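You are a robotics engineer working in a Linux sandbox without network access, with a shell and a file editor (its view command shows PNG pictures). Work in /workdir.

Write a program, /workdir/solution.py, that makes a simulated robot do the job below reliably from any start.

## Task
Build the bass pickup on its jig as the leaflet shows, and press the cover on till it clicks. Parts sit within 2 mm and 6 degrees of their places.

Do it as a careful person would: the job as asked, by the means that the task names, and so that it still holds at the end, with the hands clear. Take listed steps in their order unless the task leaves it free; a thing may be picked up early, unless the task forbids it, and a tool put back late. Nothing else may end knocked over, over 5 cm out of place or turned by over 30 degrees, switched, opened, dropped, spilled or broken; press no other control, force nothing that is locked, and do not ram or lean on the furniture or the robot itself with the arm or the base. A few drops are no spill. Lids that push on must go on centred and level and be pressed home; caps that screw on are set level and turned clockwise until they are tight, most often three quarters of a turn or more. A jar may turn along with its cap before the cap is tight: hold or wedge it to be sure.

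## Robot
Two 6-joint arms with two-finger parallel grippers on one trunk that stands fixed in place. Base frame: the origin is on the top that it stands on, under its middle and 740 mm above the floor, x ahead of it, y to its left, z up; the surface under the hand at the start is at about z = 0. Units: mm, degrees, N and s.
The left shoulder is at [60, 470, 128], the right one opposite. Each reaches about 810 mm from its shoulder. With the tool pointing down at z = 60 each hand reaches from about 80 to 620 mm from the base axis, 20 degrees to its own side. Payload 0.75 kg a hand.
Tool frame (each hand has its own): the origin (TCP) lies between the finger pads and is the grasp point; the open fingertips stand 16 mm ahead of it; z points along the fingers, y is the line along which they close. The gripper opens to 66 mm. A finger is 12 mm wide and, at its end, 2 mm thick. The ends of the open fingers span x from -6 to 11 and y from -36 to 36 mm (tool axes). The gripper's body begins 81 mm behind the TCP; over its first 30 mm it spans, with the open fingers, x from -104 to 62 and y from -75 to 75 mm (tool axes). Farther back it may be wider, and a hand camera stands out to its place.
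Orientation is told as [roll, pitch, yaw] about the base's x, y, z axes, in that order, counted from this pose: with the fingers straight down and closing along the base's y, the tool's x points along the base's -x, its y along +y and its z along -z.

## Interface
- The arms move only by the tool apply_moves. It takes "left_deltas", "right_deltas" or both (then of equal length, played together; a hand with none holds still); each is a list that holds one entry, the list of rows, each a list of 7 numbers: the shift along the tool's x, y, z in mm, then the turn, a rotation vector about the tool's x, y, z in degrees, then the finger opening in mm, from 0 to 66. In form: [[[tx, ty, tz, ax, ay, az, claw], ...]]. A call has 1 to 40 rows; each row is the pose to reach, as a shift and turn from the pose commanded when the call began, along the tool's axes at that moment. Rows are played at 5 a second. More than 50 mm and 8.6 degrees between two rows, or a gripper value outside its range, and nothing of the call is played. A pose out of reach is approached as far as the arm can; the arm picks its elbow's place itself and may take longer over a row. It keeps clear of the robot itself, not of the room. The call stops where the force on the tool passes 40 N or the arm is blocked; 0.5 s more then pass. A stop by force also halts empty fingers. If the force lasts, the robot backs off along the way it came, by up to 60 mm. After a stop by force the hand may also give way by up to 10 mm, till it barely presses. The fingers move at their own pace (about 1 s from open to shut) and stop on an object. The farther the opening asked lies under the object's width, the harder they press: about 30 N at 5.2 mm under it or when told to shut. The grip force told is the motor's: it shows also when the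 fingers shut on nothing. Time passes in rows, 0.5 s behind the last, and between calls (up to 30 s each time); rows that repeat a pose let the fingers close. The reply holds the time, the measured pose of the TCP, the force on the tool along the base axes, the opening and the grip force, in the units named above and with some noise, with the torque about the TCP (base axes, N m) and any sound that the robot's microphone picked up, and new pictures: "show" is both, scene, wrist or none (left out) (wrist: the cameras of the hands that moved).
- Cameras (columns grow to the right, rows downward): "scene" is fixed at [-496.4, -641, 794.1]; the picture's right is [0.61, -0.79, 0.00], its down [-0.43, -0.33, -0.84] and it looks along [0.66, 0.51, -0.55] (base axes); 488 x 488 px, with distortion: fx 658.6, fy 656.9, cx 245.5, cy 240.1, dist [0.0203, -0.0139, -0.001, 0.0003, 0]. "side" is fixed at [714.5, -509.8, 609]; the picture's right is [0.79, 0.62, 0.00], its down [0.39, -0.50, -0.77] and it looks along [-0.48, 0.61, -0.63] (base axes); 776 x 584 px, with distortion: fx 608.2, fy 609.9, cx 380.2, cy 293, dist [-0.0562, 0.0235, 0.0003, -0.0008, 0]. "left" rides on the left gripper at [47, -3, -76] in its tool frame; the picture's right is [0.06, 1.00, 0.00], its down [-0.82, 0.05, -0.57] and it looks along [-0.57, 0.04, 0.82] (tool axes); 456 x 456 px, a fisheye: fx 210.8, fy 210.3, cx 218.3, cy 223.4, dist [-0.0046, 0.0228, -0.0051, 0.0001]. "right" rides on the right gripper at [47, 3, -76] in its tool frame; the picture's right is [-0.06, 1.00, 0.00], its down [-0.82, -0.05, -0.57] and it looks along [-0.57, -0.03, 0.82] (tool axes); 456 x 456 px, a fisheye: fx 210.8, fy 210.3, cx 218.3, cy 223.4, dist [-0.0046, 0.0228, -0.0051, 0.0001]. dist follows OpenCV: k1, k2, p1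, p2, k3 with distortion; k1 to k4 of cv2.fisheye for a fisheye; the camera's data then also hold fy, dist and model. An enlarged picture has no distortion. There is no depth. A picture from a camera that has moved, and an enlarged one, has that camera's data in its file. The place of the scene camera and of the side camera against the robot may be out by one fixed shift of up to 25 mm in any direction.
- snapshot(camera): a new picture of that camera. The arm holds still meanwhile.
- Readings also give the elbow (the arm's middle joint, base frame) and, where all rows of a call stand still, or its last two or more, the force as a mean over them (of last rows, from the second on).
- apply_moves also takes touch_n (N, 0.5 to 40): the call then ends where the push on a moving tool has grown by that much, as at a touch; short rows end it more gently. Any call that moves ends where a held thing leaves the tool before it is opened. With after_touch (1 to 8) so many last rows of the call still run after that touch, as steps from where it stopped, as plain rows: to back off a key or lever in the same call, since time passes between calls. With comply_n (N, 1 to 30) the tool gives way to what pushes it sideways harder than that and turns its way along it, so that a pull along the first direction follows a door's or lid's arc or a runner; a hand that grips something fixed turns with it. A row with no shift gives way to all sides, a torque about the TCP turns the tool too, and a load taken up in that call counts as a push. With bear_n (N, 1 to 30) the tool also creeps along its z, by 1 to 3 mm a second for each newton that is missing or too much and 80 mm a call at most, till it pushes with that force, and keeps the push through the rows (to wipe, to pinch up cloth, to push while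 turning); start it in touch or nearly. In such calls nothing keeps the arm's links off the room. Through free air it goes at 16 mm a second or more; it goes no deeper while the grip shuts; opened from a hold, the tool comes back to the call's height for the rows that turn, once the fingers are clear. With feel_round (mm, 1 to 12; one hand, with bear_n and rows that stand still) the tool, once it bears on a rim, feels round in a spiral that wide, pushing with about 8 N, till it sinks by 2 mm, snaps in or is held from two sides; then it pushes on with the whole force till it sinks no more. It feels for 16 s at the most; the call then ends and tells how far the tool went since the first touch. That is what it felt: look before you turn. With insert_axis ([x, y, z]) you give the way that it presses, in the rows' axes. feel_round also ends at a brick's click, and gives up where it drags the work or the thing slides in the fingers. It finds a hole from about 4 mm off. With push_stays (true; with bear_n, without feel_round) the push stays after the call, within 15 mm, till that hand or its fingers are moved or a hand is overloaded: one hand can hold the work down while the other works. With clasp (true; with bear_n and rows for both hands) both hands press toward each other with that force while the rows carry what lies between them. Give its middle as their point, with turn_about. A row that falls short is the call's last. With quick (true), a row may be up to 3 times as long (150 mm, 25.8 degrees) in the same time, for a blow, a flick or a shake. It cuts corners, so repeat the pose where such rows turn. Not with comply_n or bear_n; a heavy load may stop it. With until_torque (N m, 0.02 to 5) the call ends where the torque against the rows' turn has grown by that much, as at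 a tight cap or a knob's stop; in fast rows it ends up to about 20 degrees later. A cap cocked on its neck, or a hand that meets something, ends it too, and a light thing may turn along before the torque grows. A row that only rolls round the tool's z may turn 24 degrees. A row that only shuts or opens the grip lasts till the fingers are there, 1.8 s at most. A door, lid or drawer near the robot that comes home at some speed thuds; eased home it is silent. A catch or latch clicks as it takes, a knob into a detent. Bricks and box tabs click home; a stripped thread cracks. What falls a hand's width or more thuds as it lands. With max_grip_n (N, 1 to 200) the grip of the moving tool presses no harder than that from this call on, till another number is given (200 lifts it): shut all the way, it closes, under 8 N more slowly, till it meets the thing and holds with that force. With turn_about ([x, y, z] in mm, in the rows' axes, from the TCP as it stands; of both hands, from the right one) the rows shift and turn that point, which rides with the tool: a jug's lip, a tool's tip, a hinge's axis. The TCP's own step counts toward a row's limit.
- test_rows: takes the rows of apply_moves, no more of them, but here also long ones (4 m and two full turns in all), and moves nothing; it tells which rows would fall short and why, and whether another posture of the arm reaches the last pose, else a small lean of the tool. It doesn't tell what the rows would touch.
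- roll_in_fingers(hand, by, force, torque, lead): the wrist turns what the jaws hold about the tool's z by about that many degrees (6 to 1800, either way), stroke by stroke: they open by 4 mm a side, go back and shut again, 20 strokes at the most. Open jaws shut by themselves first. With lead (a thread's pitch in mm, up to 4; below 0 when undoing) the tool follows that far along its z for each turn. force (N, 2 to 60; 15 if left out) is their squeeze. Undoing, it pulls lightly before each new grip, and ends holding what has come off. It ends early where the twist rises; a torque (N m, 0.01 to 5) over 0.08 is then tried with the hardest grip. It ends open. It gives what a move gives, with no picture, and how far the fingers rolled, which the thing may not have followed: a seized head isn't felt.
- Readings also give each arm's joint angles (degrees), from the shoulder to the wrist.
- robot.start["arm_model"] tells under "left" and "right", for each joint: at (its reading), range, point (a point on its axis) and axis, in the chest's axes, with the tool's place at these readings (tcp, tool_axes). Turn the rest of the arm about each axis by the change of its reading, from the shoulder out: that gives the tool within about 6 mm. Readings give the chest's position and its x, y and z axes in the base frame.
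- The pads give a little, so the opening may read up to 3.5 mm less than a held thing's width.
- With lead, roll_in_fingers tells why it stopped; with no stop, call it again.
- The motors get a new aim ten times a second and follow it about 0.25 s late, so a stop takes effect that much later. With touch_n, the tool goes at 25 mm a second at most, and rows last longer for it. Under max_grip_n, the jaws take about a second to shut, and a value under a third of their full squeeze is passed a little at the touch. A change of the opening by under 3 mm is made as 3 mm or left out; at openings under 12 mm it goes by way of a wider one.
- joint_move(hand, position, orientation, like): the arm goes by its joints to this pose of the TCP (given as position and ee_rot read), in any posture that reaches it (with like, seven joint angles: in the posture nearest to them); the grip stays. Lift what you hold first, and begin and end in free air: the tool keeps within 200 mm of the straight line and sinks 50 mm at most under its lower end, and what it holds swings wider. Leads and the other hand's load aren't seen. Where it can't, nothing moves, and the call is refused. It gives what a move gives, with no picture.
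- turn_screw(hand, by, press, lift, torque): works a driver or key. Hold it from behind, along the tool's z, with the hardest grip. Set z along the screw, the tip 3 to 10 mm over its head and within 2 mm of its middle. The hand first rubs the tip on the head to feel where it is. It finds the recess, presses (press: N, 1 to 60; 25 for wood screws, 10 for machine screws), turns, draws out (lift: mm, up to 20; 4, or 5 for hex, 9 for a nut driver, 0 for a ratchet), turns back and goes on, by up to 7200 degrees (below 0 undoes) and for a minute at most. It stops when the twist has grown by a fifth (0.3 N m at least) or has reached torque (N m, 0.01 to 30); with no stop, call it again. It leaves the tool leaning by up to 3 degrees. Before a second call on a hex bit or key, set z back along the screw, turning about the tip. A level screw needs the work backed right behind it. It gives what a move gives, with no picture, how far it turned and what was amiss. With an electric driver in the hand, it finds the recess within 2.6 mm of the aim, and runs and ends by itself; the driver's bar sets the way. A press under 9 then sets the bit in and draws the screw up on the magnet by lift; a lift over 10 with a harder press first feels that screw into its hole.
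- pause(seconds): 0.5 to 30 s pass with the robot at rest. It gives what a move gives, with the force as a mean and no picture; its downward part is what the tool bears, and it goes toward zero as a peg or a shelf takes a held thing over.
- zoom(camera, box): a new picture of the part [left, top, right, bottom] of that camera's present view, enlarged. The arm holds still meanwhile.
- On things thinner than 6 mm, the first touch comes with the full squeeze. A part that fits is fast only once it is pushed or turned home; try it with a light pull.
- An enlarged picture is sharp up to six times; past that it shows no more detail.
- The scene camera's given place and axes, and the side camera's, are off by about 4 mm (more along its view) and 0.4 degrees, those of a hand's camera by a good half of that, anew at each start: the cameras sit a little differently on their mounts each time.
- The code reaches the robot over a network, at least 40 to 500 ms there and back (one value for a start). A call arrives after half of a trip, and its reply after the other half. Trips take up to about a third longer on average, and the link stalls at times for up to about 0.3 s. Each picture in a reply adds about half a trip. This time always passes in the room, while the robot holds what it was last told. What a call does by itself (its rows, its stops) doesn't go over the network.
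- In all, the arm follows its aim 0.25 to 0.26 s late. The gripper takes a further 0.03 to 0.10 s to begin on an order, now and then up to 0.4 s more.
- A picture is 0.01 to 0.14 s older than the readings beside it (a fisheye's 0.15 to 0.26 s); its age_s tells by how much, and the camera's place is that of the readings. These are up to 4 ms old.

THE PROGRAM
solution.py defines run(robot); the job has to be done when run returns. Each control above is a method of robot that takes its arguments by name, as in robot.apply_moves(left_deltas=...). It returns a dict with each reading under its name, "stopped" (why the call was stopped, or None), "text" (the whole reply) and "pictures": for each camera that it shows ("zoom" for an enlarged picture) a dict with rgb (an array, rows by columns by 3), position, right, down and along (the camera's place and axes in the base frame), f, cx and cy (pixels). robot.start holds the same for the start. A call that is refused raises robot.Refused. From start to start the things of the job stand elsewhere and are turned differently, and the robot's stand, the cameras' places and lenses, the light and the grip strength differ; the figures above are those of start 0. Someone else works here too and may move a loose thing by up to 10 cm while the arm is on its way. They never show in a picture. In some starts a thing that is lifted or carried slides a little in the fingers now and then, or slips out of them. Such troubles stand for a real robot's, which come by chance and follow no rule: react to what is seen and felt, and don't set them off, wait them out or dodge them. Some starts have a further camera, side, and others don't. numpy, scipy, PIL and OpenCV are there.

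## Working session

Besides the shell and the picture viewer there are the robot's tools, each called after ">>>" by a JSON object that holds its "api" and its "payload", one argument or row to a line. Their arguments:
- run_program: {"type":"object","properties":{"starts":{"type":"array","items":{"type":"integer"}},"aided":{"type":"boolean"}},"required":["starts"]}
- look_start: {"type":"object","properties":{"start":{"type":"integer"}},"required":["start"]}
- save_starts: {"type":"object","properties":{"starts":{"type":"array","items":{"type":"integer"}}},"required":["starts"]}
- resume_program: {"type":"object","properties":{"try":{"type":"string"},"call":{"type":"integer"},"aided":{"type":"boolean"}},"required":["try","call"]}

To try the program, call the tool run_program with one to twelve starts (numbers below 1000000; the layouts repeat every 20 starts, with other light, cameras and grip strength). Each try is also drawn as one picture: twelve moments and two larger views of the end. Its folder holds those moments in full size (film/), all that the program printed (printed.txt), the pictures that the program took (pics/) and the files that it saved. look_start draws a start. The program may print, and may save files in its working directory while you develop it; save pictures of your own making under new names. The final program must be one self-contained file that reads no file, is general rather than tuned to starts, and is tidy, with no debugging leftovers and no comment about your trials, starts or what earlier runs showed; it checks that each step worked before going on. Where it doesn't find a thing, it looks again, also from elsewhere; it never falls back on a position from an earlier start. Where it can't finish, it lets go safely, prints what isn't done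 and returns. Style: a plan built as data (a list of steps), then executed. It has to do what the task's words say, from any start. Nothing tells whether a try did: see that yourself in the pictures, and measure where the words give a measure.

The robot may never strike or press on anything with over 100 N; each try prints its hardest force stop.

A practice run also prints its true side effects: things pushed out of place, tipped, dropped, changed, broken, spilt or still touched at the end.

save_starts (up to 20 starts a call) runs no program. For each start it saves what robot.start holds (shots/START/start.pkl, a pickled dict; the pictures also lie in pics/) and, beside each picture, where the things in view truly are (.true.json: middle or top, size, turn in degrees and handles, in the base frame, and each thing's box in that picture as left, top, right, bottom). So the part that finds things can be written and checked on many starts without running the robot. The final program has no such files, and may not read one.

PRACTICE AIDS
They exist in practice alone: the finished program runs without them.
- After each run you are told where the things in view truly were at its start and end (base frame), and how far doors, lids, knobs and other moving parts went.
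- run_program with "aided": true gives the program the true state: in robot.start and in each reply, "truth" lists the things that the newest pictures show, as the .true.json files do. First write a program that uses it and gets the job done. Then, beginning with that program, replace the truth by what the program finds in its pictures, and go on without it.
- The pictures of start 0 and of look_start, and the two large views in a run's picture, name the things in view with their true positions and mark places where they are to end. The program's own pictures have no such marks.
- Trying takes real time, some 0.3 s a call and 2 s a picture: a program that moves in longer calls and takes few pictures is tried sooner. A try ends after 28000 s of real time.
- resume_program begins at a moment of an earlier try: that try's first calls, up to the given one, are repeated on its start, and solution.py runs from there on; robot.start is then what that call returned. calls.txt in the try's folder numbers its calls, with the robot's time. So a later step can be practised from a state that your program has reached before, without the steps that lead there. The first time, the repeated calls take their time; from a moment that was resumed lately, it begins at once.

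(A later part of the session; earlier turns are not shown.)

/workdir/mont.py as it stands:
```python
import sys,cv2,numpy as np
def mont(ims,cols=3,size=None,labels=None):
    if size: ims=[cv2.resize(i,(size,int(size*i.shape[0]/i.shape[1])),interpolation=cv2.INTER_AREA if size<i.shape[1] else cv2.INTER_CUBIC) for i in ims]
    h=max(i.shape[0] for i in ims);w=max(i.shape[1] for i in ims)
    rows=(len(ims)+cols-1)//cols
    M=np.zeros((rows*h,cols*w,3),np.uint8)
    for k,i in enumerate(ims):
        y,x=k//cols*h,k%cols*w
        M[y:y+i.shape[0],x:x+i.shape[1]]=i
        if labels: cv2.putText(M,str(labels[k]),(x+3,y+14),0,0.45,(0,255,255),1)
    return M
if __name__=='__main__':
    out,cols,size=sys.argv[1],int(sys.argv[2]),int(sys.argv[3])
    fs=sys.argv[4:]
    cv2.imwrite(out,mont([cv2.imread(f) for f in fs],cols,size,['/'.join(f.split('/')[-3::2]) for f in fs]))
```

>>> {"api": "run_program", "payload": {
  "starts": [401,404,407,415,416,417,418,408]
}}

```text
start 401: the program ran to its end; ended at 993 s after 504 calls; force stops 0; side effects: none; picture: runs/033_start401/film.png
truly, at the start (base frame, mm): pickup jig middle [302.0, 42.0, 17.0], turned -82.0 degrees; brass baseplate middle [267.0, 238.0, 26.0], turned -89.0 degrees; ferrite bar middle [327.0, 239.0, 19.0], turned -89.0 degrees; copper coil middle [292.0, -104.0, 21.0], turned 29.0 degrees; copper coil middle [417.0, -111.0, 21.0], turned 85.0 degrees; steel pole middle [379.0, -77.0, 12.0], turned 17.0 degrees; steel pole middle [438.0, -255.0, 12.0], turned 14.0 degrees; steel pole middle [209.0, -82.0, 12.0], turned -80.0 degrees; steel pole middle [250.0, -219.0, 18.0], turned -90.0 degrees; steel pole middle [377.0, -249.0, 12.0], turned 120.0 degrees; steel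 pole middle [343.0, -250.0, 12.0], turned -50.0 degrees; steel pole middle [292.0, -183.0, 18.0], turned -90.0 degrees; steel pole middle [292.0, -219.0, 18.0], turned -90.0 degrees; pickup cover middle [395.0, 239.0, 19.0], turned -89.0 degrees; pickup leaflet middle [563.0, 40.0, 133.0], turned -95.0 degrees; pole block middle [320.0, -165.0, 7.0], turned -90.0 degrees
truly, at the end (base frame, mm): pickup jig middle [302.0, 42.0, 17.0], turned -81.0 degrees; brass baseplate middle [302.0, 42.0, 36.0], turned 99.0 degrees; ferrite bar middle [302.0, 42.0, 31.0], turned 98.0 degrees; copper coil middle [291.0, 40.0, 41.0], turned 99.0 degrees; copper coil middle [313.0, 43.0, 41.0], turned 99.0 degrees; steel pole middle [292.0, 31.0, 40.0], turned 23.0 degrees; steel pole middle [309.0, 72.0, 40.0], turned 85.0 degrees; steel pole middle [295.0, 12.0, 40.0], turned 53.0 degrees; steel pole middle [318.0, 15.0, 40.0], turned -23.0 degrees; steel pole middle [312.0, 53.0, 40.0], turned 66.0 degrees; steel pole middle [315.0, 34.0, 40.0], turned -64.0 degrees; steel pole middle [290.0, 49.0, 40.0], turned -22.0 degrees; steel pole middle [287.0, 68.0, 40.0], turned -22.0 degrees; pickup cover middle [302.0, 42.0, 39.0], turned 99.0 degrees; shell board middle [325.0, 239.0, 8.0], turned -90.0 degrees; pole block middle [320.0, -166.0, 7.0], turned -90.0 degrees
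cover over the coils: the cover is not where it was seen
The pickup is built and its cover has clicked home.

start 404: the program ran to its end; ended at 841 s after 418 calls; force stops 0; side effects: none; picture: runs/033_start404/film.png
truly, at the start (base frame, mm): pickup jig middle [210.0, 76.0, 17.0], turned 12.0 degrees; brass baseplate middle [215.0, 240.0, 26.0], turned -90.0 degrees; ferrite bar middle [275.0, 240.0, 19.0], turned -90.0 degrees; copper coil middle [321.0, -134.0, 21.0], turned -50.0 degrees; copper coil middle [347.0, -236.0, 21.0], turned -98.0 degrees; steel pole middle [378.0, -77.0, 12.0], turned -20.0 degrees; steel pole middle [385.0, -187.0, 12.0], turned 153.0 degrees; steel pole middle [145.0, -186.0, 12.0], turned 108.0 degrees; steel pole middle [300.0, -73.0, 12.0], turned 160.0 degrees; steel pole middle [242.0, -111.0, 18.0], turned -90.0 degrees; steel pole middle [242.0, -147.0, 18.0], turned -90.0 degrees; steel pole middle [242.0, -183.0, 18.0], turned -90.0 degrees; steel pole middle [237.0, -246.0, 12.0], turned 30.0 degrees; pickup cover middle [346.0, 301.0, 19.0], turned 42.0 degrees; pickup leaflet middle [529.0, 55.0, 133.0], turned -90.0 degrees; pole block middle [270.0, -165.0, 7.0], turned -90.0 degrees
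truly, at the end (base frame, mm): pickup jig middle [210.0, 76.0, 17.0], turned 12.0 degrees; brass baseplate middle [210.0, 76.0, 36.0], turned -168.0 degrees; ferrite bar middle [210.0, 76.0, 31.0], turned -168.0 degrees; copper coil middle [208.0, 87.0, 41.0], turned -168.0 degrees; copper coil middle [213.0, 64.0, 41.0], turned -168.0 degrees; steel pole middle [236.0, 93.0, 40.0], turned 3.0 degrees; steel pole middle [222.0, 66.0, 40.0], turned 51.0 degrees; steel pole middle [203.0, 62.0, 40.0], turned 175.0 degrees; steel pole middle [180.0, 81.0, 40.0], turned -120.0 degrees; steel pole middle [199.0, 85.0, 40.0], turned -17.0 degrees; steel pole middle [217.0, 89.0, 40.0], turned -18.0 degrees; steel pole middle [185.0, 59.0, 40.0], turned -16.0 degrees; steel pole middle [241.0, 70.0, 40.0], turned 11.0 degrees; pickup cover middle [210.0, 76.0, 39.0], turned 12.0 degrees; shell board middle [270.0, 240.0, 8.0], turned -90.0 degrees; pole block middle [270.0, -166.0, 7.0], turned -90.0 degrees
The pickup is built and its cover has clicked home.

start 407: the program ran to its end; ended at 824 s after 432 calls; force stops 0; side effects: none; picture: runs/033_start407/film.png
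truly, at the start (base frame, mm): pickup jig middle [349.0, 45.0, 17.0], turned 33.0 degrees; brass baseplate middle [252.0, 238.0, 26.0], turned -90.0 degrees; ferrite bar middle [312.0, 237.0, 19.0], turned -90.0 degrees; copper coil middle [371.0, -193.0, 21.0], turned 65.0 degrees; copper coil middle [428.0, -209.0, 21.0], turned 88.0 degrees; steel pole middle [250.0, -111.0, 18.0], turned -90.0 degrees; steel pole middle [199.0, -242.0, 12.0], turned -23.0 degrees; steel pole middle [339.0, -83.0, 12.0], turned 75.0 degrees; steel pole middle [362.0, -267.0, 12.0], turned 17.0 degrees; steel pole middle [292.0, -111.0, 18.0], turned -90.0 degrees; steel pole middle [292.0, -147.0, 18.0], turned -90.0 degrees; steel pole middle [292.0, -183.0, 18.0], turned -90.0 degrees; steel pole middle [292.0, -219.0, 18.0], turned -90.0 degrees; pickup cover middle [391.0, 265.0, 19.0], turned 78.0 degrees; pickup leaflet middle [568.0, 0.0, 133.0], turned -90.0 degrees; shell board middle [307.0, 237.0, 8.0], turned -90.0 degrees
truly, at the end (base frame, mm): pickup jig middle [349.0, 45.0, 17.0], turned 33.0 degrees; brass baseplate middle [349.0, 45.0, 36.0], turned -147.0 degrees; ferrite bar middle [349.0, 44.0, 31.0], turned -147.0 degrees; copper coil middle [343.0, 54.0, 41.0], turned 33.0 degrees; copper coil middle [355.0, 35.0, 41.0], turned 33.0 degrees; steel pole middle [351.0, 59.0, 40.0], turned -89.0 degrees; steel pole middle [379.0, 50.0, 40.0], turned -128.0 degrees; steel pole middle [319.0, 39.0, 40.0], turned -132.0 degrees; steel pole middle [364.0, 40.0, 40.0], turned -12.0 degrees; steel pole middle [335.0, 49.0, 40.0], turned -27.0 degrees; steel pole middle [367.0, 69.0, 40.0], turned 153.0 degrees; steel pole middle [331.0, 20.0, 40.0], turned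 -27.0 degrees; steel pole middle [347.0, 30.0, 40.0], turned -26.0 degrees; pickup cover middle [349.0, 45.0, 39.0], turned -147.0 degrees; shell board middle [307.0, 237.0, 8.0], turned -90.0 degrees; pole block middle [320.0, -166.0, 7.0], turned -90.0 degrees
The pickup is built and its cover has clicked home.

start 415: the program ran to its end; ended at 1358 s after 651 calls; force stops 0; side effects: none; picture: runs/033_start415/film.png
truly, at the start (base frame, mm): pickup jig middle [263.0, 21.0, 17.0], turned 5.0 degrees; brass baseplate middle [216.0, 212.0, 26.0], turned -72.0 degrees; ferrite bar middle [273.0, 231.0, 19.0], turned -72.0 degrees; copper coil middle [298.0, -165.0, 21.0], turned -90.0 degrees; copper coil middle [334.0, -235.0, 21.0], turned 176.0 degrees; steel pole middle [145.0, -87.0, 12.0], turned -59.0 degrees; steel pole middle [142.0, -170.0, 12.0], turned 130.0 degrees; steel pole middle [245.0, -79.0, 12.0], turned -178.0 degrees; steel pole middle [200.0, -219.0, 18.0], turned -90.0 degrees; steel pole middle [242.0, -111.0, 18.0], turned -90.0 degrees; steel pole middle [242.0, -147.0, 18.0], turned -90.0 degrees; steel pole middle [242.0, -183.0, 18.0], turned -90.0 degrees; steel pole middle [254.0, -248.0, 12.0], turned -162.0 degrees; pickup cover middle [337.0, 253.0, 19.0], turned -72.0 degrees; shell board middle [268.0, 229.0, 8.0], turned -72.0 degrees; pole block middle [270.0, -165.0, 7.0], turned -90.0 degrees
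truly, at the end (base frame, mm): pickup jig middle [263.0, 21.0, 17.0], turned 5.0 degrees; brass baseplate middle [263.0, 21.0, 36.0], turned 5.0 degrees; ferrite bar middle [263.0, 21.0, 31.0], turned 5.0 degrees; copper coil middle [263.0, 32.0, 41.0], turned 5.0 degrees; copper coil middle [265.0, 9.0, 41.0], turned -175.0 degrees; steel pole middle [272.0, 33.0, 40.0], turned 5.0 degrees; steel pole middle [255.0, 8.0, 40.0], turned -10.0 degrees; steel pole middle [234.0, 30.0, 40.0], turned -45.0 degrees; steel pole middle [274.0, 10.0, 40.0], turned -176.0 degrees; steel pole middle [253.0, 31.0, 40.0], turned -26.0 degrees; steel pole middle [291.0, 34.0, 40.0], turned -27.0 degrees; steel pole middle [236.0, 7.0, 40.0], turned -71.0 degrees; steel pole middle [293.0, 11.0, 40.0], turned 138.0 degrees; pickup cover middle [263.0, 21.0, 39.0], turned -175.0 degrees; shell board middle [268.0, 229.0, 8.0], turned -72.0 degrees; pole block middle [270.0, -165.0, 7.0], turned -90.0 degrees
baseplate on the jig: the left arm did not get there: stopped in row 6 (left hand): the held thing left the tool; the commanded pose is now the measured one
coil 2 on its pins: the coil is not where it was seen
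coil 2 on its pins: the right arm did not get there: stopped in row 5 (right hand): the held thing left the tool; the commanded pose is now the measured one
The pickup is built and its cover has clicked home.

start 416: the program ran to its end; ended at 867 s after 463 calls; force stops 0; side effects: none; picture: runs/033_start416/film.png
truly, at the start (base frame, mm): pickup jig middle [237.0, 42.0, 17.0], turned 53.0 degrees; brass baseplate middle [264.0, 244.0, 26.0], turned -88.0 degrees; ferrite bar middle [324.0, 246.0, 19.0], turned -88.0 degrees; copper coil middle [348.0, -165.0, 21.0], turned -90.0 degrees; copper coil middle [403.0, -165.0, 21.0], turned -90.0 degrees; steel pole middle [252.0, -80.0, 12.0], turned -176.0 degrees; steel pole middle [422.0, -256.0, 12.0], turned -170.0 degrees; steel pole middle [198.0, -81.0, 12.0], turned 53.0 degrees; steel pole middle [250.0, -219.0, 18.0], turned -90.0 degrees; steel pole middle [284.0, -251.0, 12.0], turned 96.0 degrees; steel pole middle [292.0, -147.0, 18.0], turned -90.0 degrees; steel pole middle [292.0, -183.0, 18.0], turned -90.0 degrees; steel pole middle [347.0, -251.0, 12.0], turned -14.0 degrees; pickup cover middle [393.0, 289.0, 19.0], turned 137.0 degrees; shell board middle [319.0, 246.0, 8.0], turned -88.0 degrees; pole block middle [320.0, -165.0, 7.0], turned -90.0 degrees
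truly, at the end (base frame, mm): pickup jig middle [237.0, 42.0, 17.0], turned 53.0 degrees; brass baseplate middle [237.0, 42.0, 36.0], turned -127.0 degrees; ferrite bar middle [238.0, 42.0, 31.0], turned -127.0 degrees; copper coil middle [228.0, 48.0, 41.0], turned -127.0 degrees; copper coil middle [246.0, 35.0, 41.0], turned -127.0 degrees; steel pole middle [229.0, 12.0, 40.0], turned -49.0 degrees; steel pole middle [245.0, 71.0, 40.0], turned -110.0 degrees; steel pole middle [240.0, 27.0, 40.0], turned 98.0 degrees; steel pole middle [211.0, 25.0, 40.0], turned -155.0 degrees; steel pole middle [222.0, 41.0, 40.0], turned 96.0 degrees; steel pole middle [252.0, 42.0, 40.0], turned -9.0 degrees; steel pole middle [264.0, 58.0, 40.0], turned -35.0 degrees; steel pole middle [234.0, 56.0, 40.0], turned -23.0 degrees; pickup cover middle [237.0, 42.0, 39.0], turned -127.0 degrees; shell board middle [319.0, 246.0, 8.0], turned -88.0 degrees; pole block middle [319.0, -167.0, 7.0], turned -90.0 degrees
The pickup is built and its cover has clicked home.

start 417: the program ran to its end; ended at 856 s after 446 calls; force stops 0; side effects: none; picture: runs/033_start417/film.png
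truly, at the start (base frame, mm): pickup jig middle [348.0, 23.0, 17.0], turned -33.0 degrees; brass baseplate middle [266.0, 232.0, 26.0], turned -81.0 degrees; ferrite bar middle [325.0, 241.0, 19.0], turned -81.0 degrees; copper coil middle [322.0, -158.0, 21.0], turned -91.0 degrees; copper coil middle [403.0, -137.0, 21.0], turned -21.0 degrees; steel pole middle [198.0, -85.0, 12.0], turned -40.0 degrees; steel pole middle [193.0, -198.0, 12.0], turned -72.0 degrees; steel pole middle [247.0, -256.0, 12.0], turned 33.0 degrees; steel pole middle [205.0, -239.0, 12.0], turned 130.0 degrees; steel pole middle [292.0, -111.0, 18.0], turned -90.0 degrees; steel pole middle [309.0, -251.0, 12.0], turned 156.0 degrees; steel pole middle [292.0, -183.0, 18.0], turned -90.0 degrees; steel pole middle [337.0, -247.0, 12.0], turned 39.0 degrees; pickup cover middle [413.0, 274.0, 19.0], turned -92.0 degrees; pickup leaflet middle [564.0, 50.0, 133.0], turned -90.0 degrees; shell board middle [320.0, 240.0, 8.0], turned -81.0 degrees
truly, at the end (base frame, mm): pickup jig middle [348.0, 23.0, 17.0], turned -33.0 degrees; brass baseplate middle [348.0, 23.0, 36.0], turned 147.0 degrees; ferrite bar middle [348.0, 23.0, 31.0], turned -33.0 degrees; copper coil middle [355.0, 32.0, 41.0], turned -33.0 degrees; copper coil middle [342.0, 13.0, 41.0], turned 147.0 degrees; steel pole middle [362.0, 27.0, 40.0], turned -79.0 degrees; steel pole middle [366.0, -3.0, 40.0], turned -19.0 degrees; steel pole middle [334.0, 18.0, 40.0], turned 66.0 degrees; steel pole middle [318.0, 28.0, 40.0], turned 164.0 degrees; steel pole middle [378.0, 17.0, 40.0], turned -34.0 degrees; steel pole middle [350.0, 8.0, 40.0], turned 132.0 degrees; steel pole middle [346.0, 37.0, 40.0],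 turned -31.0 degrees; steel pole middle [331.0, 48.0, 40.0], turned 12.0 degrees; pickup cover middle [348.0, 23.0, 39.0], turned 147.0 degrees; shell board middle [320.0, 240.0, 8.0], turned -81.0 degrees; pole block middle [320.0, -166.0, 7.0], turned -90.0 degrees
The pickup is built and its cover has clicked home.

start 418: the program ran to its end; ended at 1263 s after 643 calls; force stops 0; side effects: none; picture: runs/033_start418/film.png
truly, at the start (base frame, mm): pickup jig middle [346.0, 52.0, 17.0], turned -64.0 degrees; brass baseplate middle [265.0, 240.0, 26.0], turned -90.0 degrees; ferrite bar middle [325.0, 240.0, 19.0], turned -90.0 degrees; copper coil middle [348.0, -165.0, 21.0], turned -90.0 degrees; copper coil middle [419.0, -196.0, 21.0], turned -104.0 degrees; steel pole middle [198.0, -120.0, 12.0], turned 6.0 degrees; steel pole middle [383.0, -78.0, 12.0], turned 102.0 degrees; steel pole middle [220.0, -77.0, 12.0], turned -26.0 degrees; steel pole middle [193.0, -197.0, 12.0], turned 59.0 degrees; steel pole middle [292.0, -111.0, 18.0], turned -90.0 degrees; steel pole middle [292.0, -147.0, 18.0], turned -90.0 degrees; steel pole middle [292.0, -183.0, 18.0], turned -90.0 degrees; steel pole middle [292.0, -219.0, 18.0], turned -90.0 degrees; pickup cover middle [408.0, 227.0, 19.0], turned -70.0 degrees; pickup leaflet middle [566.0, 50.0, 133.0], turned -92.0 degrees; shell board middle [320.0, 240.0, 8.0], turned -90.0 degrees
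truly, at the end (base frame, mm): pickup jig middle [346.0, 52.0, 17.0], turned -64.0 degrees; brass baseplate middle [346.0, 52.0, 36.0], turned 116.0 degrees; ferrite bar middle [346.0, 52.0, 31.0], turned 116.0 degrees; copper coil middle [336.0, 46.0, 41.0], turned 117.0 degrees; copper coil middle [356.0, 56.0, 41.0], turned -63.0 degrees; steel pole middle [348.0, 21.0, 40.0], turned 45.0 degrees; steel pole middle [369.0, 31.0, 40.0], turned 76.0 degrees; steel pole middle [352.0, 65.0, 40.0], turned -112.0 degrees; steel pole middle [323.0, 71.0, 40.0], turned -69.0 degrees; steel pole middle [361.0, 48.0, 40.0], turned -33.0 degrees; steel pole middle [343.0, 82.0, 40.0], turned 177.0 degrees; steel pole middle [340.0, 38.0, 40.0], turned -33.0 degrees; steel pole middle [332.0, 55.0, 40.0], turned -32.0 degrees; pickup cover middle [346.0, 52.0, 39.0], turned 116.0 degrees; shell board middle [320.0, 240.0, 8.0], turned -90.0 degrees; pole block middle [320.0, -167.0, 7.0], turned -90.0 degrees
ferrite bar between the lugs: the ferrite bar does not lie on its seat
coil 1 on its pins: the right arm did not get there: stopped in row 8 (right hand): the held thing left the tool; the commanded pose is now the measured one
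cover over the coils: the cover is not where it was seen
The pickup is built and its cover has clicked home.

start 408: the program ran to its end; ended at 988 s after 473 calls; force stops 0; side effects: none; picture: runs/033_start408/film.png
truly, at the start (base frame, mm): pickup jig middle [295.0, -14.0, 17.0], turned 110.0 degrees; brass baseplate middle [215.0, 190.0, 26.0], turned -90.0 degrees; ferrite bar middle [275.0, 190.0, 19.0], turned -90.0 degrees; copper coil middle [329.0, -193.0, 21.0], turned -118.0 degrees; copper coil middle [364.0, -298.0, 18.0], turned -134.0 degrees; steel pole middle [150.0, -133.0, 12.0], turned 12.0 degrees; steel pole middle [248.0, -132.0, 12.0], turned -81.0 degrees; steel pole middle [389.0, -152.0, 12.0], turned -9.0 degrees; steel pole middle [185.0, -117.0, 5.0], turned 18.0 degrees; steel pole middle [242.0, -161.0, 18.0], turned -90.0 degrees; steel pole middle [242.0, -197.0, 18.0], turned -90.0 degrees; steel pole middle [235.0, -312.0, 5.0], turned 179.0 degrees; steel pole middle [284.0, -302.0, 12.0], turned 96.0 degrees; pickup cover middle [351.0, 149.0, 19.0], turned 84.0 degrees; pole block middle [270.0, -215.0, 7.0], turned -90.0 degrees; shell board middle [270.0, 190.0, 8.0], turned -90.0 degrees
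truly, at the end (base frame, mm): pickup jig middle [295.0, -14.0, 17.0], turned 110.0 degrees; brass baseplate middle [295.0, -14.0, 36.0], turned 110.0 degrees; ferrite bar middle [294.0, -13.0, 31.0], turned 110.0 degrees; copper coil middle [285.0, -19.0, 41.0], turned -70.0 degrees; copper coil middle [306.0, -11.0, 41.0], turned 110.0 degrees; steel pole middle [309.0, -20.0, 40.0], turned -144.0 degrees; steel pole middle [294.0, -45.0, 40.0], turned -54.0 degrees; steel pole middle [274.0, 8.0, 40.0], turned 90.0 degrees; steel pole middle [287.0, -27.0, 40.0], turned -25.0 degrees; steel pole middle [281.0, -9.0, 40.0], turned 22.0 degrees; steel pole middle [316.0, -37.0, 40.0], turned 22.0 degrees; steel pole middle [296.0, 16.0, 40.0], turned 6.0 degrees; steel pole middle [302.0, -2.0, 40.0], turned -145.0 degrees; pickup cover middle [295.0, -14.0, 39.0], turned -69.0 degrees; pole block middle [270.0, -215.0, 7.0], turned -90.0 degrees; shell board middle [270.0, 190.0, 8.0], turned -90.0 degrees
The pickup is built and its cover has clicked home.
```

```bash
cd /workdir; cmp solution.py solution_033.py && echo same; cat runs/033_start418/printed.txt; sed -n 135,200p runs/033_start418/calls.txt | cut -c1-170; ls runs/033_start418/pics | sed -n 1,400p | grep -v json | tr '\n' ' ' | cut -c1-2500
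```

```text
same
ferrite bar between the lugs: the ferrite bar does not lie on its seat
coil 1 on its pins: the right arm did not get there: stopped in row 8 (right hand): the held thing left the tool; the commanded pose is now the measured one
cover over the coils: the cover is not where it was seen
The pickup is built and its cover has clicked home.
135 281.6 s apply_moves
136 284.2 s apply_moves
137 285.6 s apply_moves
138 287.6 s apply_moves
139 287.8 s zoom
140 294.7 s apply_moves
141 294.8 s zoom
142 297.1 s apply_moves
143 298.5 s apply_moves
144 300.1 s apply_moves
145 301.5 s apply_moves
146 302.9 s apply_moves
147 305.1 s apply_moves
148 307.5 s apply_moves
149 313.9 s apply_moves
150 314.0 s zoom
151 314.1 s zoom
152 316.5 s apply_moves
153 316.6 s zoom
154 318.7 s apply_moves
155 318.8 s zoom
156 320.3 s apply_moves
157 320.4 s zoom
158 322.1 s apply_moves
159 322.2 s zoom
160 324.0 s apply_moves
161 324.1 s zoom
162 325.8 s apply_moves
163 328.4 s apply_moves
164 330.2 s apply_moves
165 332.4 s apply_moves
166 332.5 s zoom
167 337.1 s apply_moves
168 337.2 s zoom
169 339.9 s apply_moves
170 340.0 s zoom
171 342.0 s apply_moves
172 344.1 s apply_moves
173 346.4 s apply_moves
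174 348.6 s apply_moves
175 350.8 s apply_moves
176 350.9 s zoom
177 355.5 s apply_moves
178 355.6 s zoom
179 358.4 s apply_moves
180 358.5 s zoom
181 360.4 s apply_moves
182 361.9 s apply_moves
183 363.3 s apply_moves
184 365.7 s apply_moves
185 367.9 s apply_moves
186 370.1 s apply_moves
187 372.3 s apply_moves
188 372.3 s zoom
189 376.9 s apply_moves
190 377.0 s zoom
191 381.8 s apply_moves
192 381.9 s zoom
193 384.8 s apply_moves
194 384.9 s zoom
195 386.5 s apply_moves
196 386.6 s zoom
197 388.3 s apply_moves
198 389.7 s apply_moves
199 391.5 s apply_moves
200 392.9 s apply_moves
000_left.png 000_right.png 000_scene.png 000_side.png 003_left.png 005_left.png 006_left.png 008_right.png 009_right.png 011_right.png 014_left.png 015_zoom.png 017_left.png 018_zoom.png 021_left.png 022_zoom.png 025_left.png 026_zoom.png 028_left.png 029_zoom.png 033_left.png 034_zoom.png 038_left.png 039_zoom.png 044_right.png 045_zoom.png 047_right.png 048_zoom.png 051_right.png 052_zoom.png 055_right.png 056_zoom.png 058_right.png 059_zoom.png 063_right.png 064_zoom.png 068_right.png 069_zoom.png 073_left.png 074_zoom.png 077_left.png 078_zoom.png 082_zoom.png 084_zoom.png 086_zoom.png 089_zoom.png 091_zoom.png 093_zoom.png 095_zoom.png 098_zoom.png 100_zoom.png 102_zoom.png 105_zoom.png 107_zoom.png 111_zoom.png 113_zoom.png 116_zoom.png 118_zoom.png 120_zoom.png 123_zoom.png 125_zoom.png 127_zoom.png 129_zoom.png 131_zoom.png 134_zoom.png 136_zoom.png 138_zoom.png 140_zoom.png 143_zoom.png 145_zoom.png 149_zoom.png 157_zoom.png 158_zoom.png 160_zoom.png 162_zoom.png 169_zoom.png 171_zoom.png 182_zoom.png 183_zoom.png 185_zoom.png 187_zoom.png 189_zoom.png 191_zoom.png 193_zoom.png 199_zoom.png 201_zoom.png 203_zoom.png 210_zoom.png 212_zoom.png 214_zoom.png 223_zoom.png 225_zoom.png 227_zoom.png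 229_zoom.png 231_zoom.png 241_zoom.png 242_zoom.png 244_zoom.png 246_zoom.png 248_zoom.png 254_zoom.png 256_zoom.png 259_zoom.png 273_zoom.png 275_zoom.png 277_zoom.png 279_zoom.png 281_zoom.png 283_zoom.png 285_zoom.png 287_zoom.png 289_zoom.png 291_zoom.png 294_zoom.png 296_zoom.png 299_zoom.png 301_zoom.png 303_zoom.png 306_zoom.png 309_zoom.png 311_zoom.png 313_zoom.png 315_zoom.png 317_zoom.png 319_zoom.png 322_zoom.png 324_zoom.png 326_zoom.png 328_zoom.png 330_zoom.png 332_zoom.png 335_zoom.png 343_zoom.png 344_zoom.png 348_zoom.png 350_zoom.png 357_zoom.png 359_zoom.png 369_zoom.png 370_zoom.png 375_zoom.png 378_zoom.png 380_zoom.png 386_zoom.png 388_zoom.png 395_zoom.png 396_zoom.png 400_zoom.png 402_zoom.png 408_zoom.png 410_zoom.png 419_zoom.png 420_zoom.png 423_zoom.png 425_zoom.png 431_zoom.png 434_zoom.png 442_zoom.png 443_zoom.png 445_zoom.png 447_zoom.png 449_zoom.png 451_zoom.png 457_zoom.png 461_zoom.png 469_zoom.png 470_zoom.png 472_zoom.png 474_zoom.png 480_zoom.png 482_zoom.png 494_zoom.png 495_zoom.png 497_zoom.png 499_zoom.png 505_zoom.png 507_zoom.png 516_zoom.png 517_zoom.png 521_zoom.png 523_zoom.png 525_zoom.png 531_zoom.png 533_zoom.png 541_zoom.png 542_zoom.png 546_zoom.png 548_zoom.png 550_zoom.png 556_zoom.png 558_zoom.png 567_z
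```

```bash
cd /workdir; P=runs/033_start418/pics; python mont.py v/m418.png 5 300 $(for n in 149 157 160 162 169 171 182 185 187 189 191 193 199 201 203 210 212 214 223 225; do echo $P/${n}_zoom.png; done)
```

```text
(no output)
```

View /workdir/v/m418.png

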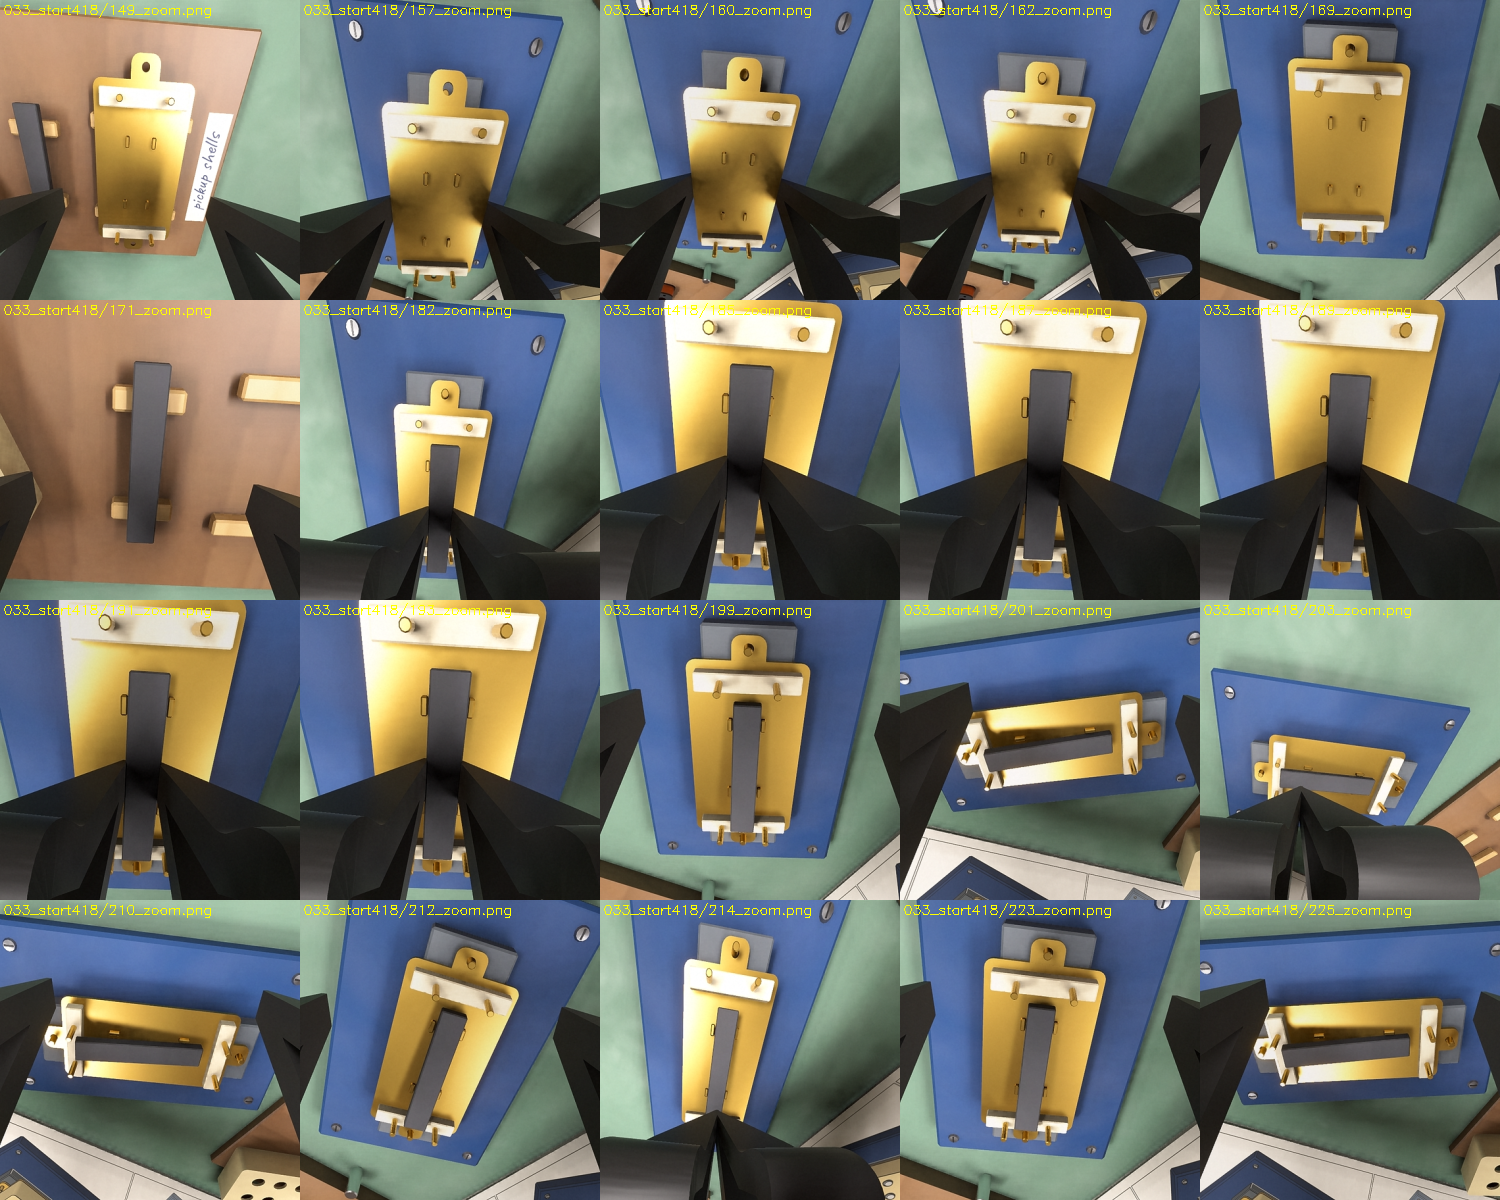

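>>> {"api": "run_program", "payload": {
  "starts": [502,503,505,509,512,519]
}}

```text
start 502: the program ran to its end; ended at 927 s after 447 calls; force stops 0; side effects: none; picture: runs/034_start502/film.png
truly, at the start (base frame, mm): pickup jig middle [220.0, 40.0, 17.0], turned -90.0 degrees; brass baseplate middle [179.0, 228.0, 26.0], turned -90.0 degrees; ferrite bar middle [239.0, 227.0, 19.0], turned -90.0 degrees; copper coil middle [270.0, -94.0, 21.0], turned -2.0 degrees; copper coil middle [88.0, -78.0, 11.0], turned 95.0 degrees; steel pole middle [150.0, -111.0, 18.0], turned -90.0 degrees; steel pole middle [200.0, -74.0, 12.0], turned -74.0 degrees; steel pole middle [344.0, -142.0, 12.0], turned 124.0 degrees; steel pole middle [150.0, -219.0, 18.0], turned -90.0 degrees; steel pole middle [261.0, -250.0, 12.0], turned 175.0 degrees; steel pole middle [192.0, -147.0, 18.0], turned -90.0 degrees; steel pole middle [192.0, -183.0, 18.0], turned -90.0 degrees; steel pole middle [202.0, -251.0, 12.0], turned -84.0 degrees; pickup cover middle [291.0, 229.0, 19.0], turned -90.0 degrees; pickup leaflet middle [470.0, 39.0, 133.0], turned -88.0 degrees; pole block middle [220.0, -165.0, 7.0], turned -90.0 degrees
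truly, at the end (base frame, mm): pickup jig middle [220.0, 40.0, 17.0], turned -90.0 degrees; brass baseplate middle [220.0, 40.0, 36.0], turned -90.0 degrees; ferrite bar middle [220.0, 39.0, 31.0], turned 90.0 degrees; copper coil middle [208.0, 39.0, 41.0], turned 90.0 degrees; copper coil middle [231.0, 39.0, 41.0], turned 90.0 degrees; steel pole middle [208.0, 30.0, 40.0], turned 122.0 degrees; steel pole middle [208.0, 11.0, 40.0], turned 14.0 degrees; steel pole middle [231.0, 11.0, 40.0], turned -169.0 degrees; steel pole middle [231.0, 30.0, 40.0], turned 122.0 degrees; steel pole middle [231.0, 49.0, 40.0], turned 138.0 degrees; steel pole middle [208.0, 49.0, 40.0], turned 1.0 degrees; steel pole middle [208.0, 68.0, 40.0], turned -29.0 degrees; steel pole middle [232.0, 68.0, 40.0], turned 79.0 degrees; pickup cover middle [220.0, 40.0, 39.0], turned 90.0 degrees; shell board middle [234.0, 227.0, 8.0], turned -90.0 degrees; pole block middle [220.0, -167.0, 7.0], turned -89.0 degrees
The pickup is built and its cover has clicked home.

start 503: the program ran to its end; ended at 1074 s after 495 calls; force stops 0; side effects: none; picture: runs/034_start503/film.png
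truly, at the start (base frame, mm): pickup jig middle [239.0, 53.0, 17.0], turned 129.0 degrees; brass baseplate middle [265.0, 240.0, 26.0], turned -90.0 degrees; ferrite bar middle [325.0, 240.0, 19.0], turned -90.0 degrees; copper coil middle [348.0, -165.0, 21.0], turned -90.0 degrees; copper coil middle [229.0, -251.0, 18.0], turned -107.0 degrees; steel pole middle [274.0, -77.0, 12.0], turned -25.0 degrees; steel pole middle [311.0, -78.0, 12.0], turned 176.0 degrees; steel pole middle [438.0, -201.0, 12.0], turned -162.0 degrees; steel pole middle [443.0, -252.0, 12.0], turned -42.0 degrees; steel pole middle [292.0, -111.0, 18.0], turned -90.0 degrees; steel pole middle [345.0, -79.0, 12.0], turned 27.0 degrees; steel pole middle [292.0, -183.0, 18.0], turned -90.0 degrees; steel pole middle [292.0, -219.0, 18.0], turned -90.0 degrees; pickup cover middle [448.0, 305.0, 16.0], turned -19.0 degrees; pole block middle [320.0, -165.0, 7.0], turned -90.0 degrees; pickup leaflet middle [569.0, -8.0, 133.0], turned -93.0 degrees
truly, at the end (base frame, mm): pickup jig middle [239.0, 53.0, 17.0], turned 129.0 degrees; brass baseplate middle [239.0, 53.0, 36.0], turned 129.0 degrees; ferrite bar middle [239.0, 53.0, 31.0], turned 129.0 degrees; copper coil middle [230.0, 45.0, 41.0], turned 129.0 degrees; copper coil middle [248.0, 60.0, 41.0], turned 129.0 degrees; steel pole middle [248.0, 23.0, 40.0], turned -154.0 degrees; steel pole middle [236.0, 38.0, 40.0], turned 120.0 degrees; steel pole middle [242.0, 67.0, 40.0], turned -128.0 degrees; steel pole middle [230.0, 82.0, 40.0], turned 24.0 degrees; steel pole middle [225.0, 52.0, 40.0], turned -20.0 degrees; steel pole middle [212.0, 67.0, 40.0], turned 2.0 degrees; steel pole middle [266.0, 38.0, 40.0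], turned -20.0 degrees; steel pole middle [254.0, 53.0, 40.0], turned -19.0 degrees; pickup cover middle [239.0, 53.0, 39.0], turned -51.0 degrees; shell board middle [320.0, 240.0, 8.0], turned -90.0 degrees; pole block middle [320.0, -165.0, 7.0], turned -90.0 degrees
cover over the coils: the cover is not where it was seen
The pickup is built and its cover has clicked home.

start 505: the program ran to its end; ended at 1015 s after 480 calls; force stops 0; side effects: none; picture: runs/034_start505/film.png
truly, at the start (base frame, mm): pickup jig middle [249.0, 26.0, 17.0], turned -64.0 degrees; brass baseplate middle [266.0, 223.0, 26.0], turned -81.0 degrees; ferrite bar middle [326.0, 233.0, 19.0], turned -81.0 degrees; copper coil middle [369.0, -264.0, 11.0], turned -175.0 degrees; copper coil middle [403.0, -165.0, 21.0], turned -90.0 degrees; steel pole middle [250.0, -111.0, 18.0], turned -90.0 degrees; steel pole middle [202.0, -200.0, 12.0], turned -9.0 degrees; steel pole middle [245.0, -252.0, 12.0], turned 96.0 degrees; steel pole middle [441.0, -222.0, 12.0], turned -78.0 degrees; steel pole middle [292.0, -111.0, 18.0], turned -90.0 degrees; steel pole middle [292.0, -147.0, 18.0], turned -90.0 degrees; steel pole middle [365.0, -64.0, 5.0], turned 3.0 degrees; steel pole middle [292.0, -219.0, 18.0], turned -90.0 degrees; pickup cover middle [394.0, 216.0, 19.0], turned 76.0 degrees; pole block middle [320.0, -165.0, 7.0], turned -90.0 degrees; shell board middle [321.0, 232.0, 8.0], turned -81.0 degrees
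truly, at the end (base frame, mm): pickup jig middle [249.0, 26.0, 17.0], turned -64.0 degrees; brass baseplate middle [249.0, 26.0, 36.0], turned -64.0 degrees; ferrite bar middle [249.0, 26.0, 31.0], turned 116.0 degrees; copper coil middle [260.0, 31.0, 41.0], turned -64.0 degrees; copper coil middle [239.0, 20.0, 41.0], turned 116.0 degrees; steel pole middle [272.0, 5.0, 40.0], turned 121.0 degrees; steel pole middle [251.0, -5.0, 40.0], turned 100.0 degrees; steel pole middle [234.0, 29.0, 40.0], turned -107.0 degrees; steel pole middle [226.0, 46.0, 40.0], turned -17.0 degrees; steel pole middle [255.0, 39.0, 40.0], turned -28.0 degrees; steel pole middle [246.0, 56.0, 40.0], turned -28.0 degrees; steel pole middle [263.0, 22.0, 40.0], turned -108.0 degrees; steel pole middle [243.0, 12.0, 40.0], turned 121.0 degrees; pickup cover middle [249.0, 26.0, 39.0], turned -64.0 degrees; shell board middle [321.0, 232.0, 8.0], turned -81.0 degrees; pole block middle [319.0, -167.0, 7.0], turned -90.0 degrees
The pickup is built and its cover has clicked home.

start 509: the program ran to its end; ended at 917 s after 456 calls; force stops 0; side effects: none; picture: runs/034_start509/film.png
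truly, at the start (base frame, mm): pickup jig middle [287.0, 39.0, 17.0], turned -168.0 degrees; brass baseplate middle [206.0, 229.0, 26.0], turned -91.0 degrees; ferrite bar middle [266.0, 228.0, 19.0], turned -91.0 degrees; copper coil middle [326.0, -119.0, 21.0], turned 163.0 degrees; copper coil middle [377.0, -209.0, 21.0], turned 76.0 degrees; steel pole middle [178.0, -72.0, 12.0], turned -104.0 degrees; steel pole middle [392.0, -76.0, 12.0], turned 178.0 degrees; steel pole middle [144.0, -226.0, 12.0], turned -6.0 degrees; steel pole middle [162.0, -252.0, 12.0], turned -3.0 degrees; steel pole middle [242.0, -111.0, 18.0], turned -90.0 degrees; steel pole middle [219.0, -247.0, 12.0], turned 151.0 degrees; steel pole middle [252.0, -262.0, 5.0], turned -4.0 degrees; steel pole middle [242.0, -219.0, 18.0], turned -90.0 degrees; pickup cover middle [351.0, 304.0, 17.0], turned -101.0 degrees; pole block middle [270.0, -165.0, 7.0], turned -90.0 degrees; pickup leaflet middle [533.0, 28.0, 133.0], turned -90.0 degrees
truly, at the end (base frame, mm): pickup jig middle [287.0, 39.0, 17.0], turned -168.0 degrees; brass baseplate middle [287.0, 38.0, 36.0], turned -168.0 degrees; ferrite bar middle [287.0, 38.0, 31.0], turned -168.0 degrees; copper coil middle [284.0, 49.0, 41.0], turned 12.0 degrees; copper coil middle [289.0, 27.0, 41.0], turned 12.0 degrees; steel pole middle [257.0, 44.0, 40.0], turned -3.0 degrees; steel pole middle [275.0, 48.0, 40.0], turned -142.0 degrees; steel pole middle [280.0, 25.0, 40.0], turned -120.0 degrees; steel pole middle [317.0, 33.0, 40.0], turned -154.0 degrees; steel pole middle [294.0, 51.0, 40.0], turned -48.0 degrees; steel pole middle [261.0, 21.0, 40.0], turned 105.0 degrees; steel pole middle [298.0, 29.0, 40.0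], turned -153.0 degrees; steel pole middle [312.0, 55.0, 40.0], turned -16.0 degrees; pickup cover middle [287.0, 38.0, 39.0], turned -168.0 degrees; shell board middle [261.0, 228.0, 8.0], turned -91.0 degrees; pole block middle [270.0, -166.0, 7.0], turned -90.0 degrees
The pickup is built and its cover has clicked home.

start 512: the program ran to its end; ended at 943 s after 436 calls; force stops 0; side effects: none; picture: runs/034_start512/film.png
truly, at the start (base frame, mm): pickup jig middle [374.0, 16.0, 17.0], turned -90.0 degrees; brass baseplate middle [265.0, 190.0, 26.0], turned -90.0 degrees; ferrite bar middle [325.0, 190.0, 19.0], turned -90.0 degrees; copper coil middle [336.0, -170.0, 21.0], turned 93.0 degrees; copper coil middle [396.0, -307.0, 16.0], turned -131.0 degrees; steel pole middle [195.0, -282.0, 12.0], turned 40.0 degrees; steel pole middle [250.0, -197.0, 18.0], turned -90.0 degrees; steel pole middle [250.0, -233.0, 18.0], turned -90.0 degrees; steel pole middle [234.0, -307.0, 12.0], turned 67.0 degrees; steel pole middle [292.0, -161.0, 18.0], turned -90.0 degrees; steel pole middle [292.0, -197.0, 18.0], turned -90.0 degrees; steel pole middle [292.0, -233.0, 18.0], turned -90.0 degrees; steel pole middle [292.0, -269.0, 18.0], turned -90.0 degrees; pickup cover middle [415.0, 278.0, 17.0], turned -123.0 degrees; shell board middle [320.0, 190.0, 8.0], turned -90.0 degrees; pickup leaflet middle [587.0, -9.0, 133.0], turned -90.0 degrees
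truly, at the end (base frame, mm): pickup jig middle [374.0, 16.0, 17.0], turned -90.0 degrees; brass baseplate middle [374.0, 16.0, 36.0], turned -90.0 degrees; ferrite bar middle [374.0, 15.0, 31.0], turned 90.0 degrees; copper coil middle [362.0, 15.0, 41.0], turned 90.0 degrees; copper coil middle [385.0, 15.0, 41.0], turned 90.0 degrees; steel pole middle [385.0, 25.0, 40.0], turned -99.0 degrees; steel pole middle [362.0, 25.0, 40.0], turned -29.0 degrees; steel pole middle [385.0, -13.0, 40.0], turned -59.0 degrees; steel pole middle [385.0, 44.0, 40.0], turned -129.0 degrees; steel pole middle [362.0, -13.0, 40.0], turned -28.0 degrees; steel pole middle [362.0, 6.0, 40.0], turned -59.0 degrees; steel pole middle [362.0, 44.0, 40.0], turned -179.0 degrees; steel pole middle [385.0, 6.0, 40.0], turned -15.0 degrees; pickup cover middle [374.0, 16.0, 39.0], turned 90.0 degrees; pole block middle [320.0, -216.0, 7.0], turned -90.0 degrees; shell board middle [320.0, 190.0, 8.0], turned -90.0 degrees
The pickup is built and its cover has clicked home.

start 519: the program ran to its end; ended at 1067 s after 475 calls; force stops 0; side effects: none; picture: runs/034_start519/film.png
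truly, at the start (base frame, mm): pickup jig middle [220.0, 40.0, 17.0], turned -90.0 degrees; brass baseplate middle [165.0, 238.0, 26.0], turned -93.0 degrees; ferrite bar middle [225.0, 234.0, 19.0], turned -93.0 degrees; copper coil middle [253.0, -139.0, 21.0], turned -70.0 degrees; copper coil middle [303.0, -165.0, 21.0], turned -90.0 degrees; steel pole middle [94.0, -220.0, 12.0], turned -92.0 degrees; steel pole middle [339.0, -215.0, 12.0], turned -95.0 degrees; steel pole middle [104.0, -80.0, 12.0], turned 146.0 degrees; steel pole middle [99.0, -250.0, 12.0], turned 98.0 degrees; steel pole middle [192.0, -111.0, 18.0], turned -90.0 degrees; steel pole middle [237.0, -261.0, 5.0], turned -170.0 degrees; steel pole middle [192.0, -183.0, 18.0], turned -90.0 degrees; steel pole middle [192.0, -219.0, 18.0], turned -90.0 degrees; pickup cover middle [293.0, 230.0, 19.0], turned -93.0 degrees; pickup leaflet middle [451.0, 99.0, 133.0], turned -91.0 degrees; pole block middle [220.0, -165.0, 7.0], turned -90.0 degrees
truly, at the end (base frame, mm): pickup jig middle [220.0, 40.0, 17.0], turned -90.0 degrees; brass baseplate middle [220.0, 40.0, 36.0], turned -90.0 degrees; ferrite bar middle [220.0, 40.0, 31.0], turned 90.0 degrees; copper coil middle [209.0, 40.0, 41.0], turned -90.0 degrees; copper coil middle [231.0, 39.0, 41.0], turned -90.0 degrees; steel pole middle [209.0, 11.0, 40.0], turned -42.0 degrees; steel pole middle [208.0, 30.0, 40.0], turned 106.0 degrees; steel pole middle [231.0, 30.0, 40.0], turned 46.0 degrees; steel pole middle [209.0, 68.0, 40.0], turned -10.0 degrees; steel pole middle [231.0, 11.0, 40.0], turned 120.0 degrees; steel pole middle [209.0, 49.0, 40.0], turned -45.0 degrees; steel pole middle [232.0, 49.0, 40.0], turned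 -29.0 degrees; steel pole middle [232.0, 68.0, 40.0], turned 1.0 degrees; pickup cover middle [220.0, 40.0, 39.0], turned 90.0 degrees; shell board middle [220.0, 234.0, 8.0], turned -93.0 degrees; pole block middle [220.0, -166.0, 7.0], turned -90.0 degrees
The pickup is built and its cover has clicked home.
```

```bash
cd /workdir && cmp solution.py solution_033.py && echo same && python3 -m py_compile solution.py && wc -l solution.py && grep -nE "open\(|pickle|truth|imwrite|\.save\(" solution.py
```

```text
same
1959 solution.py
```

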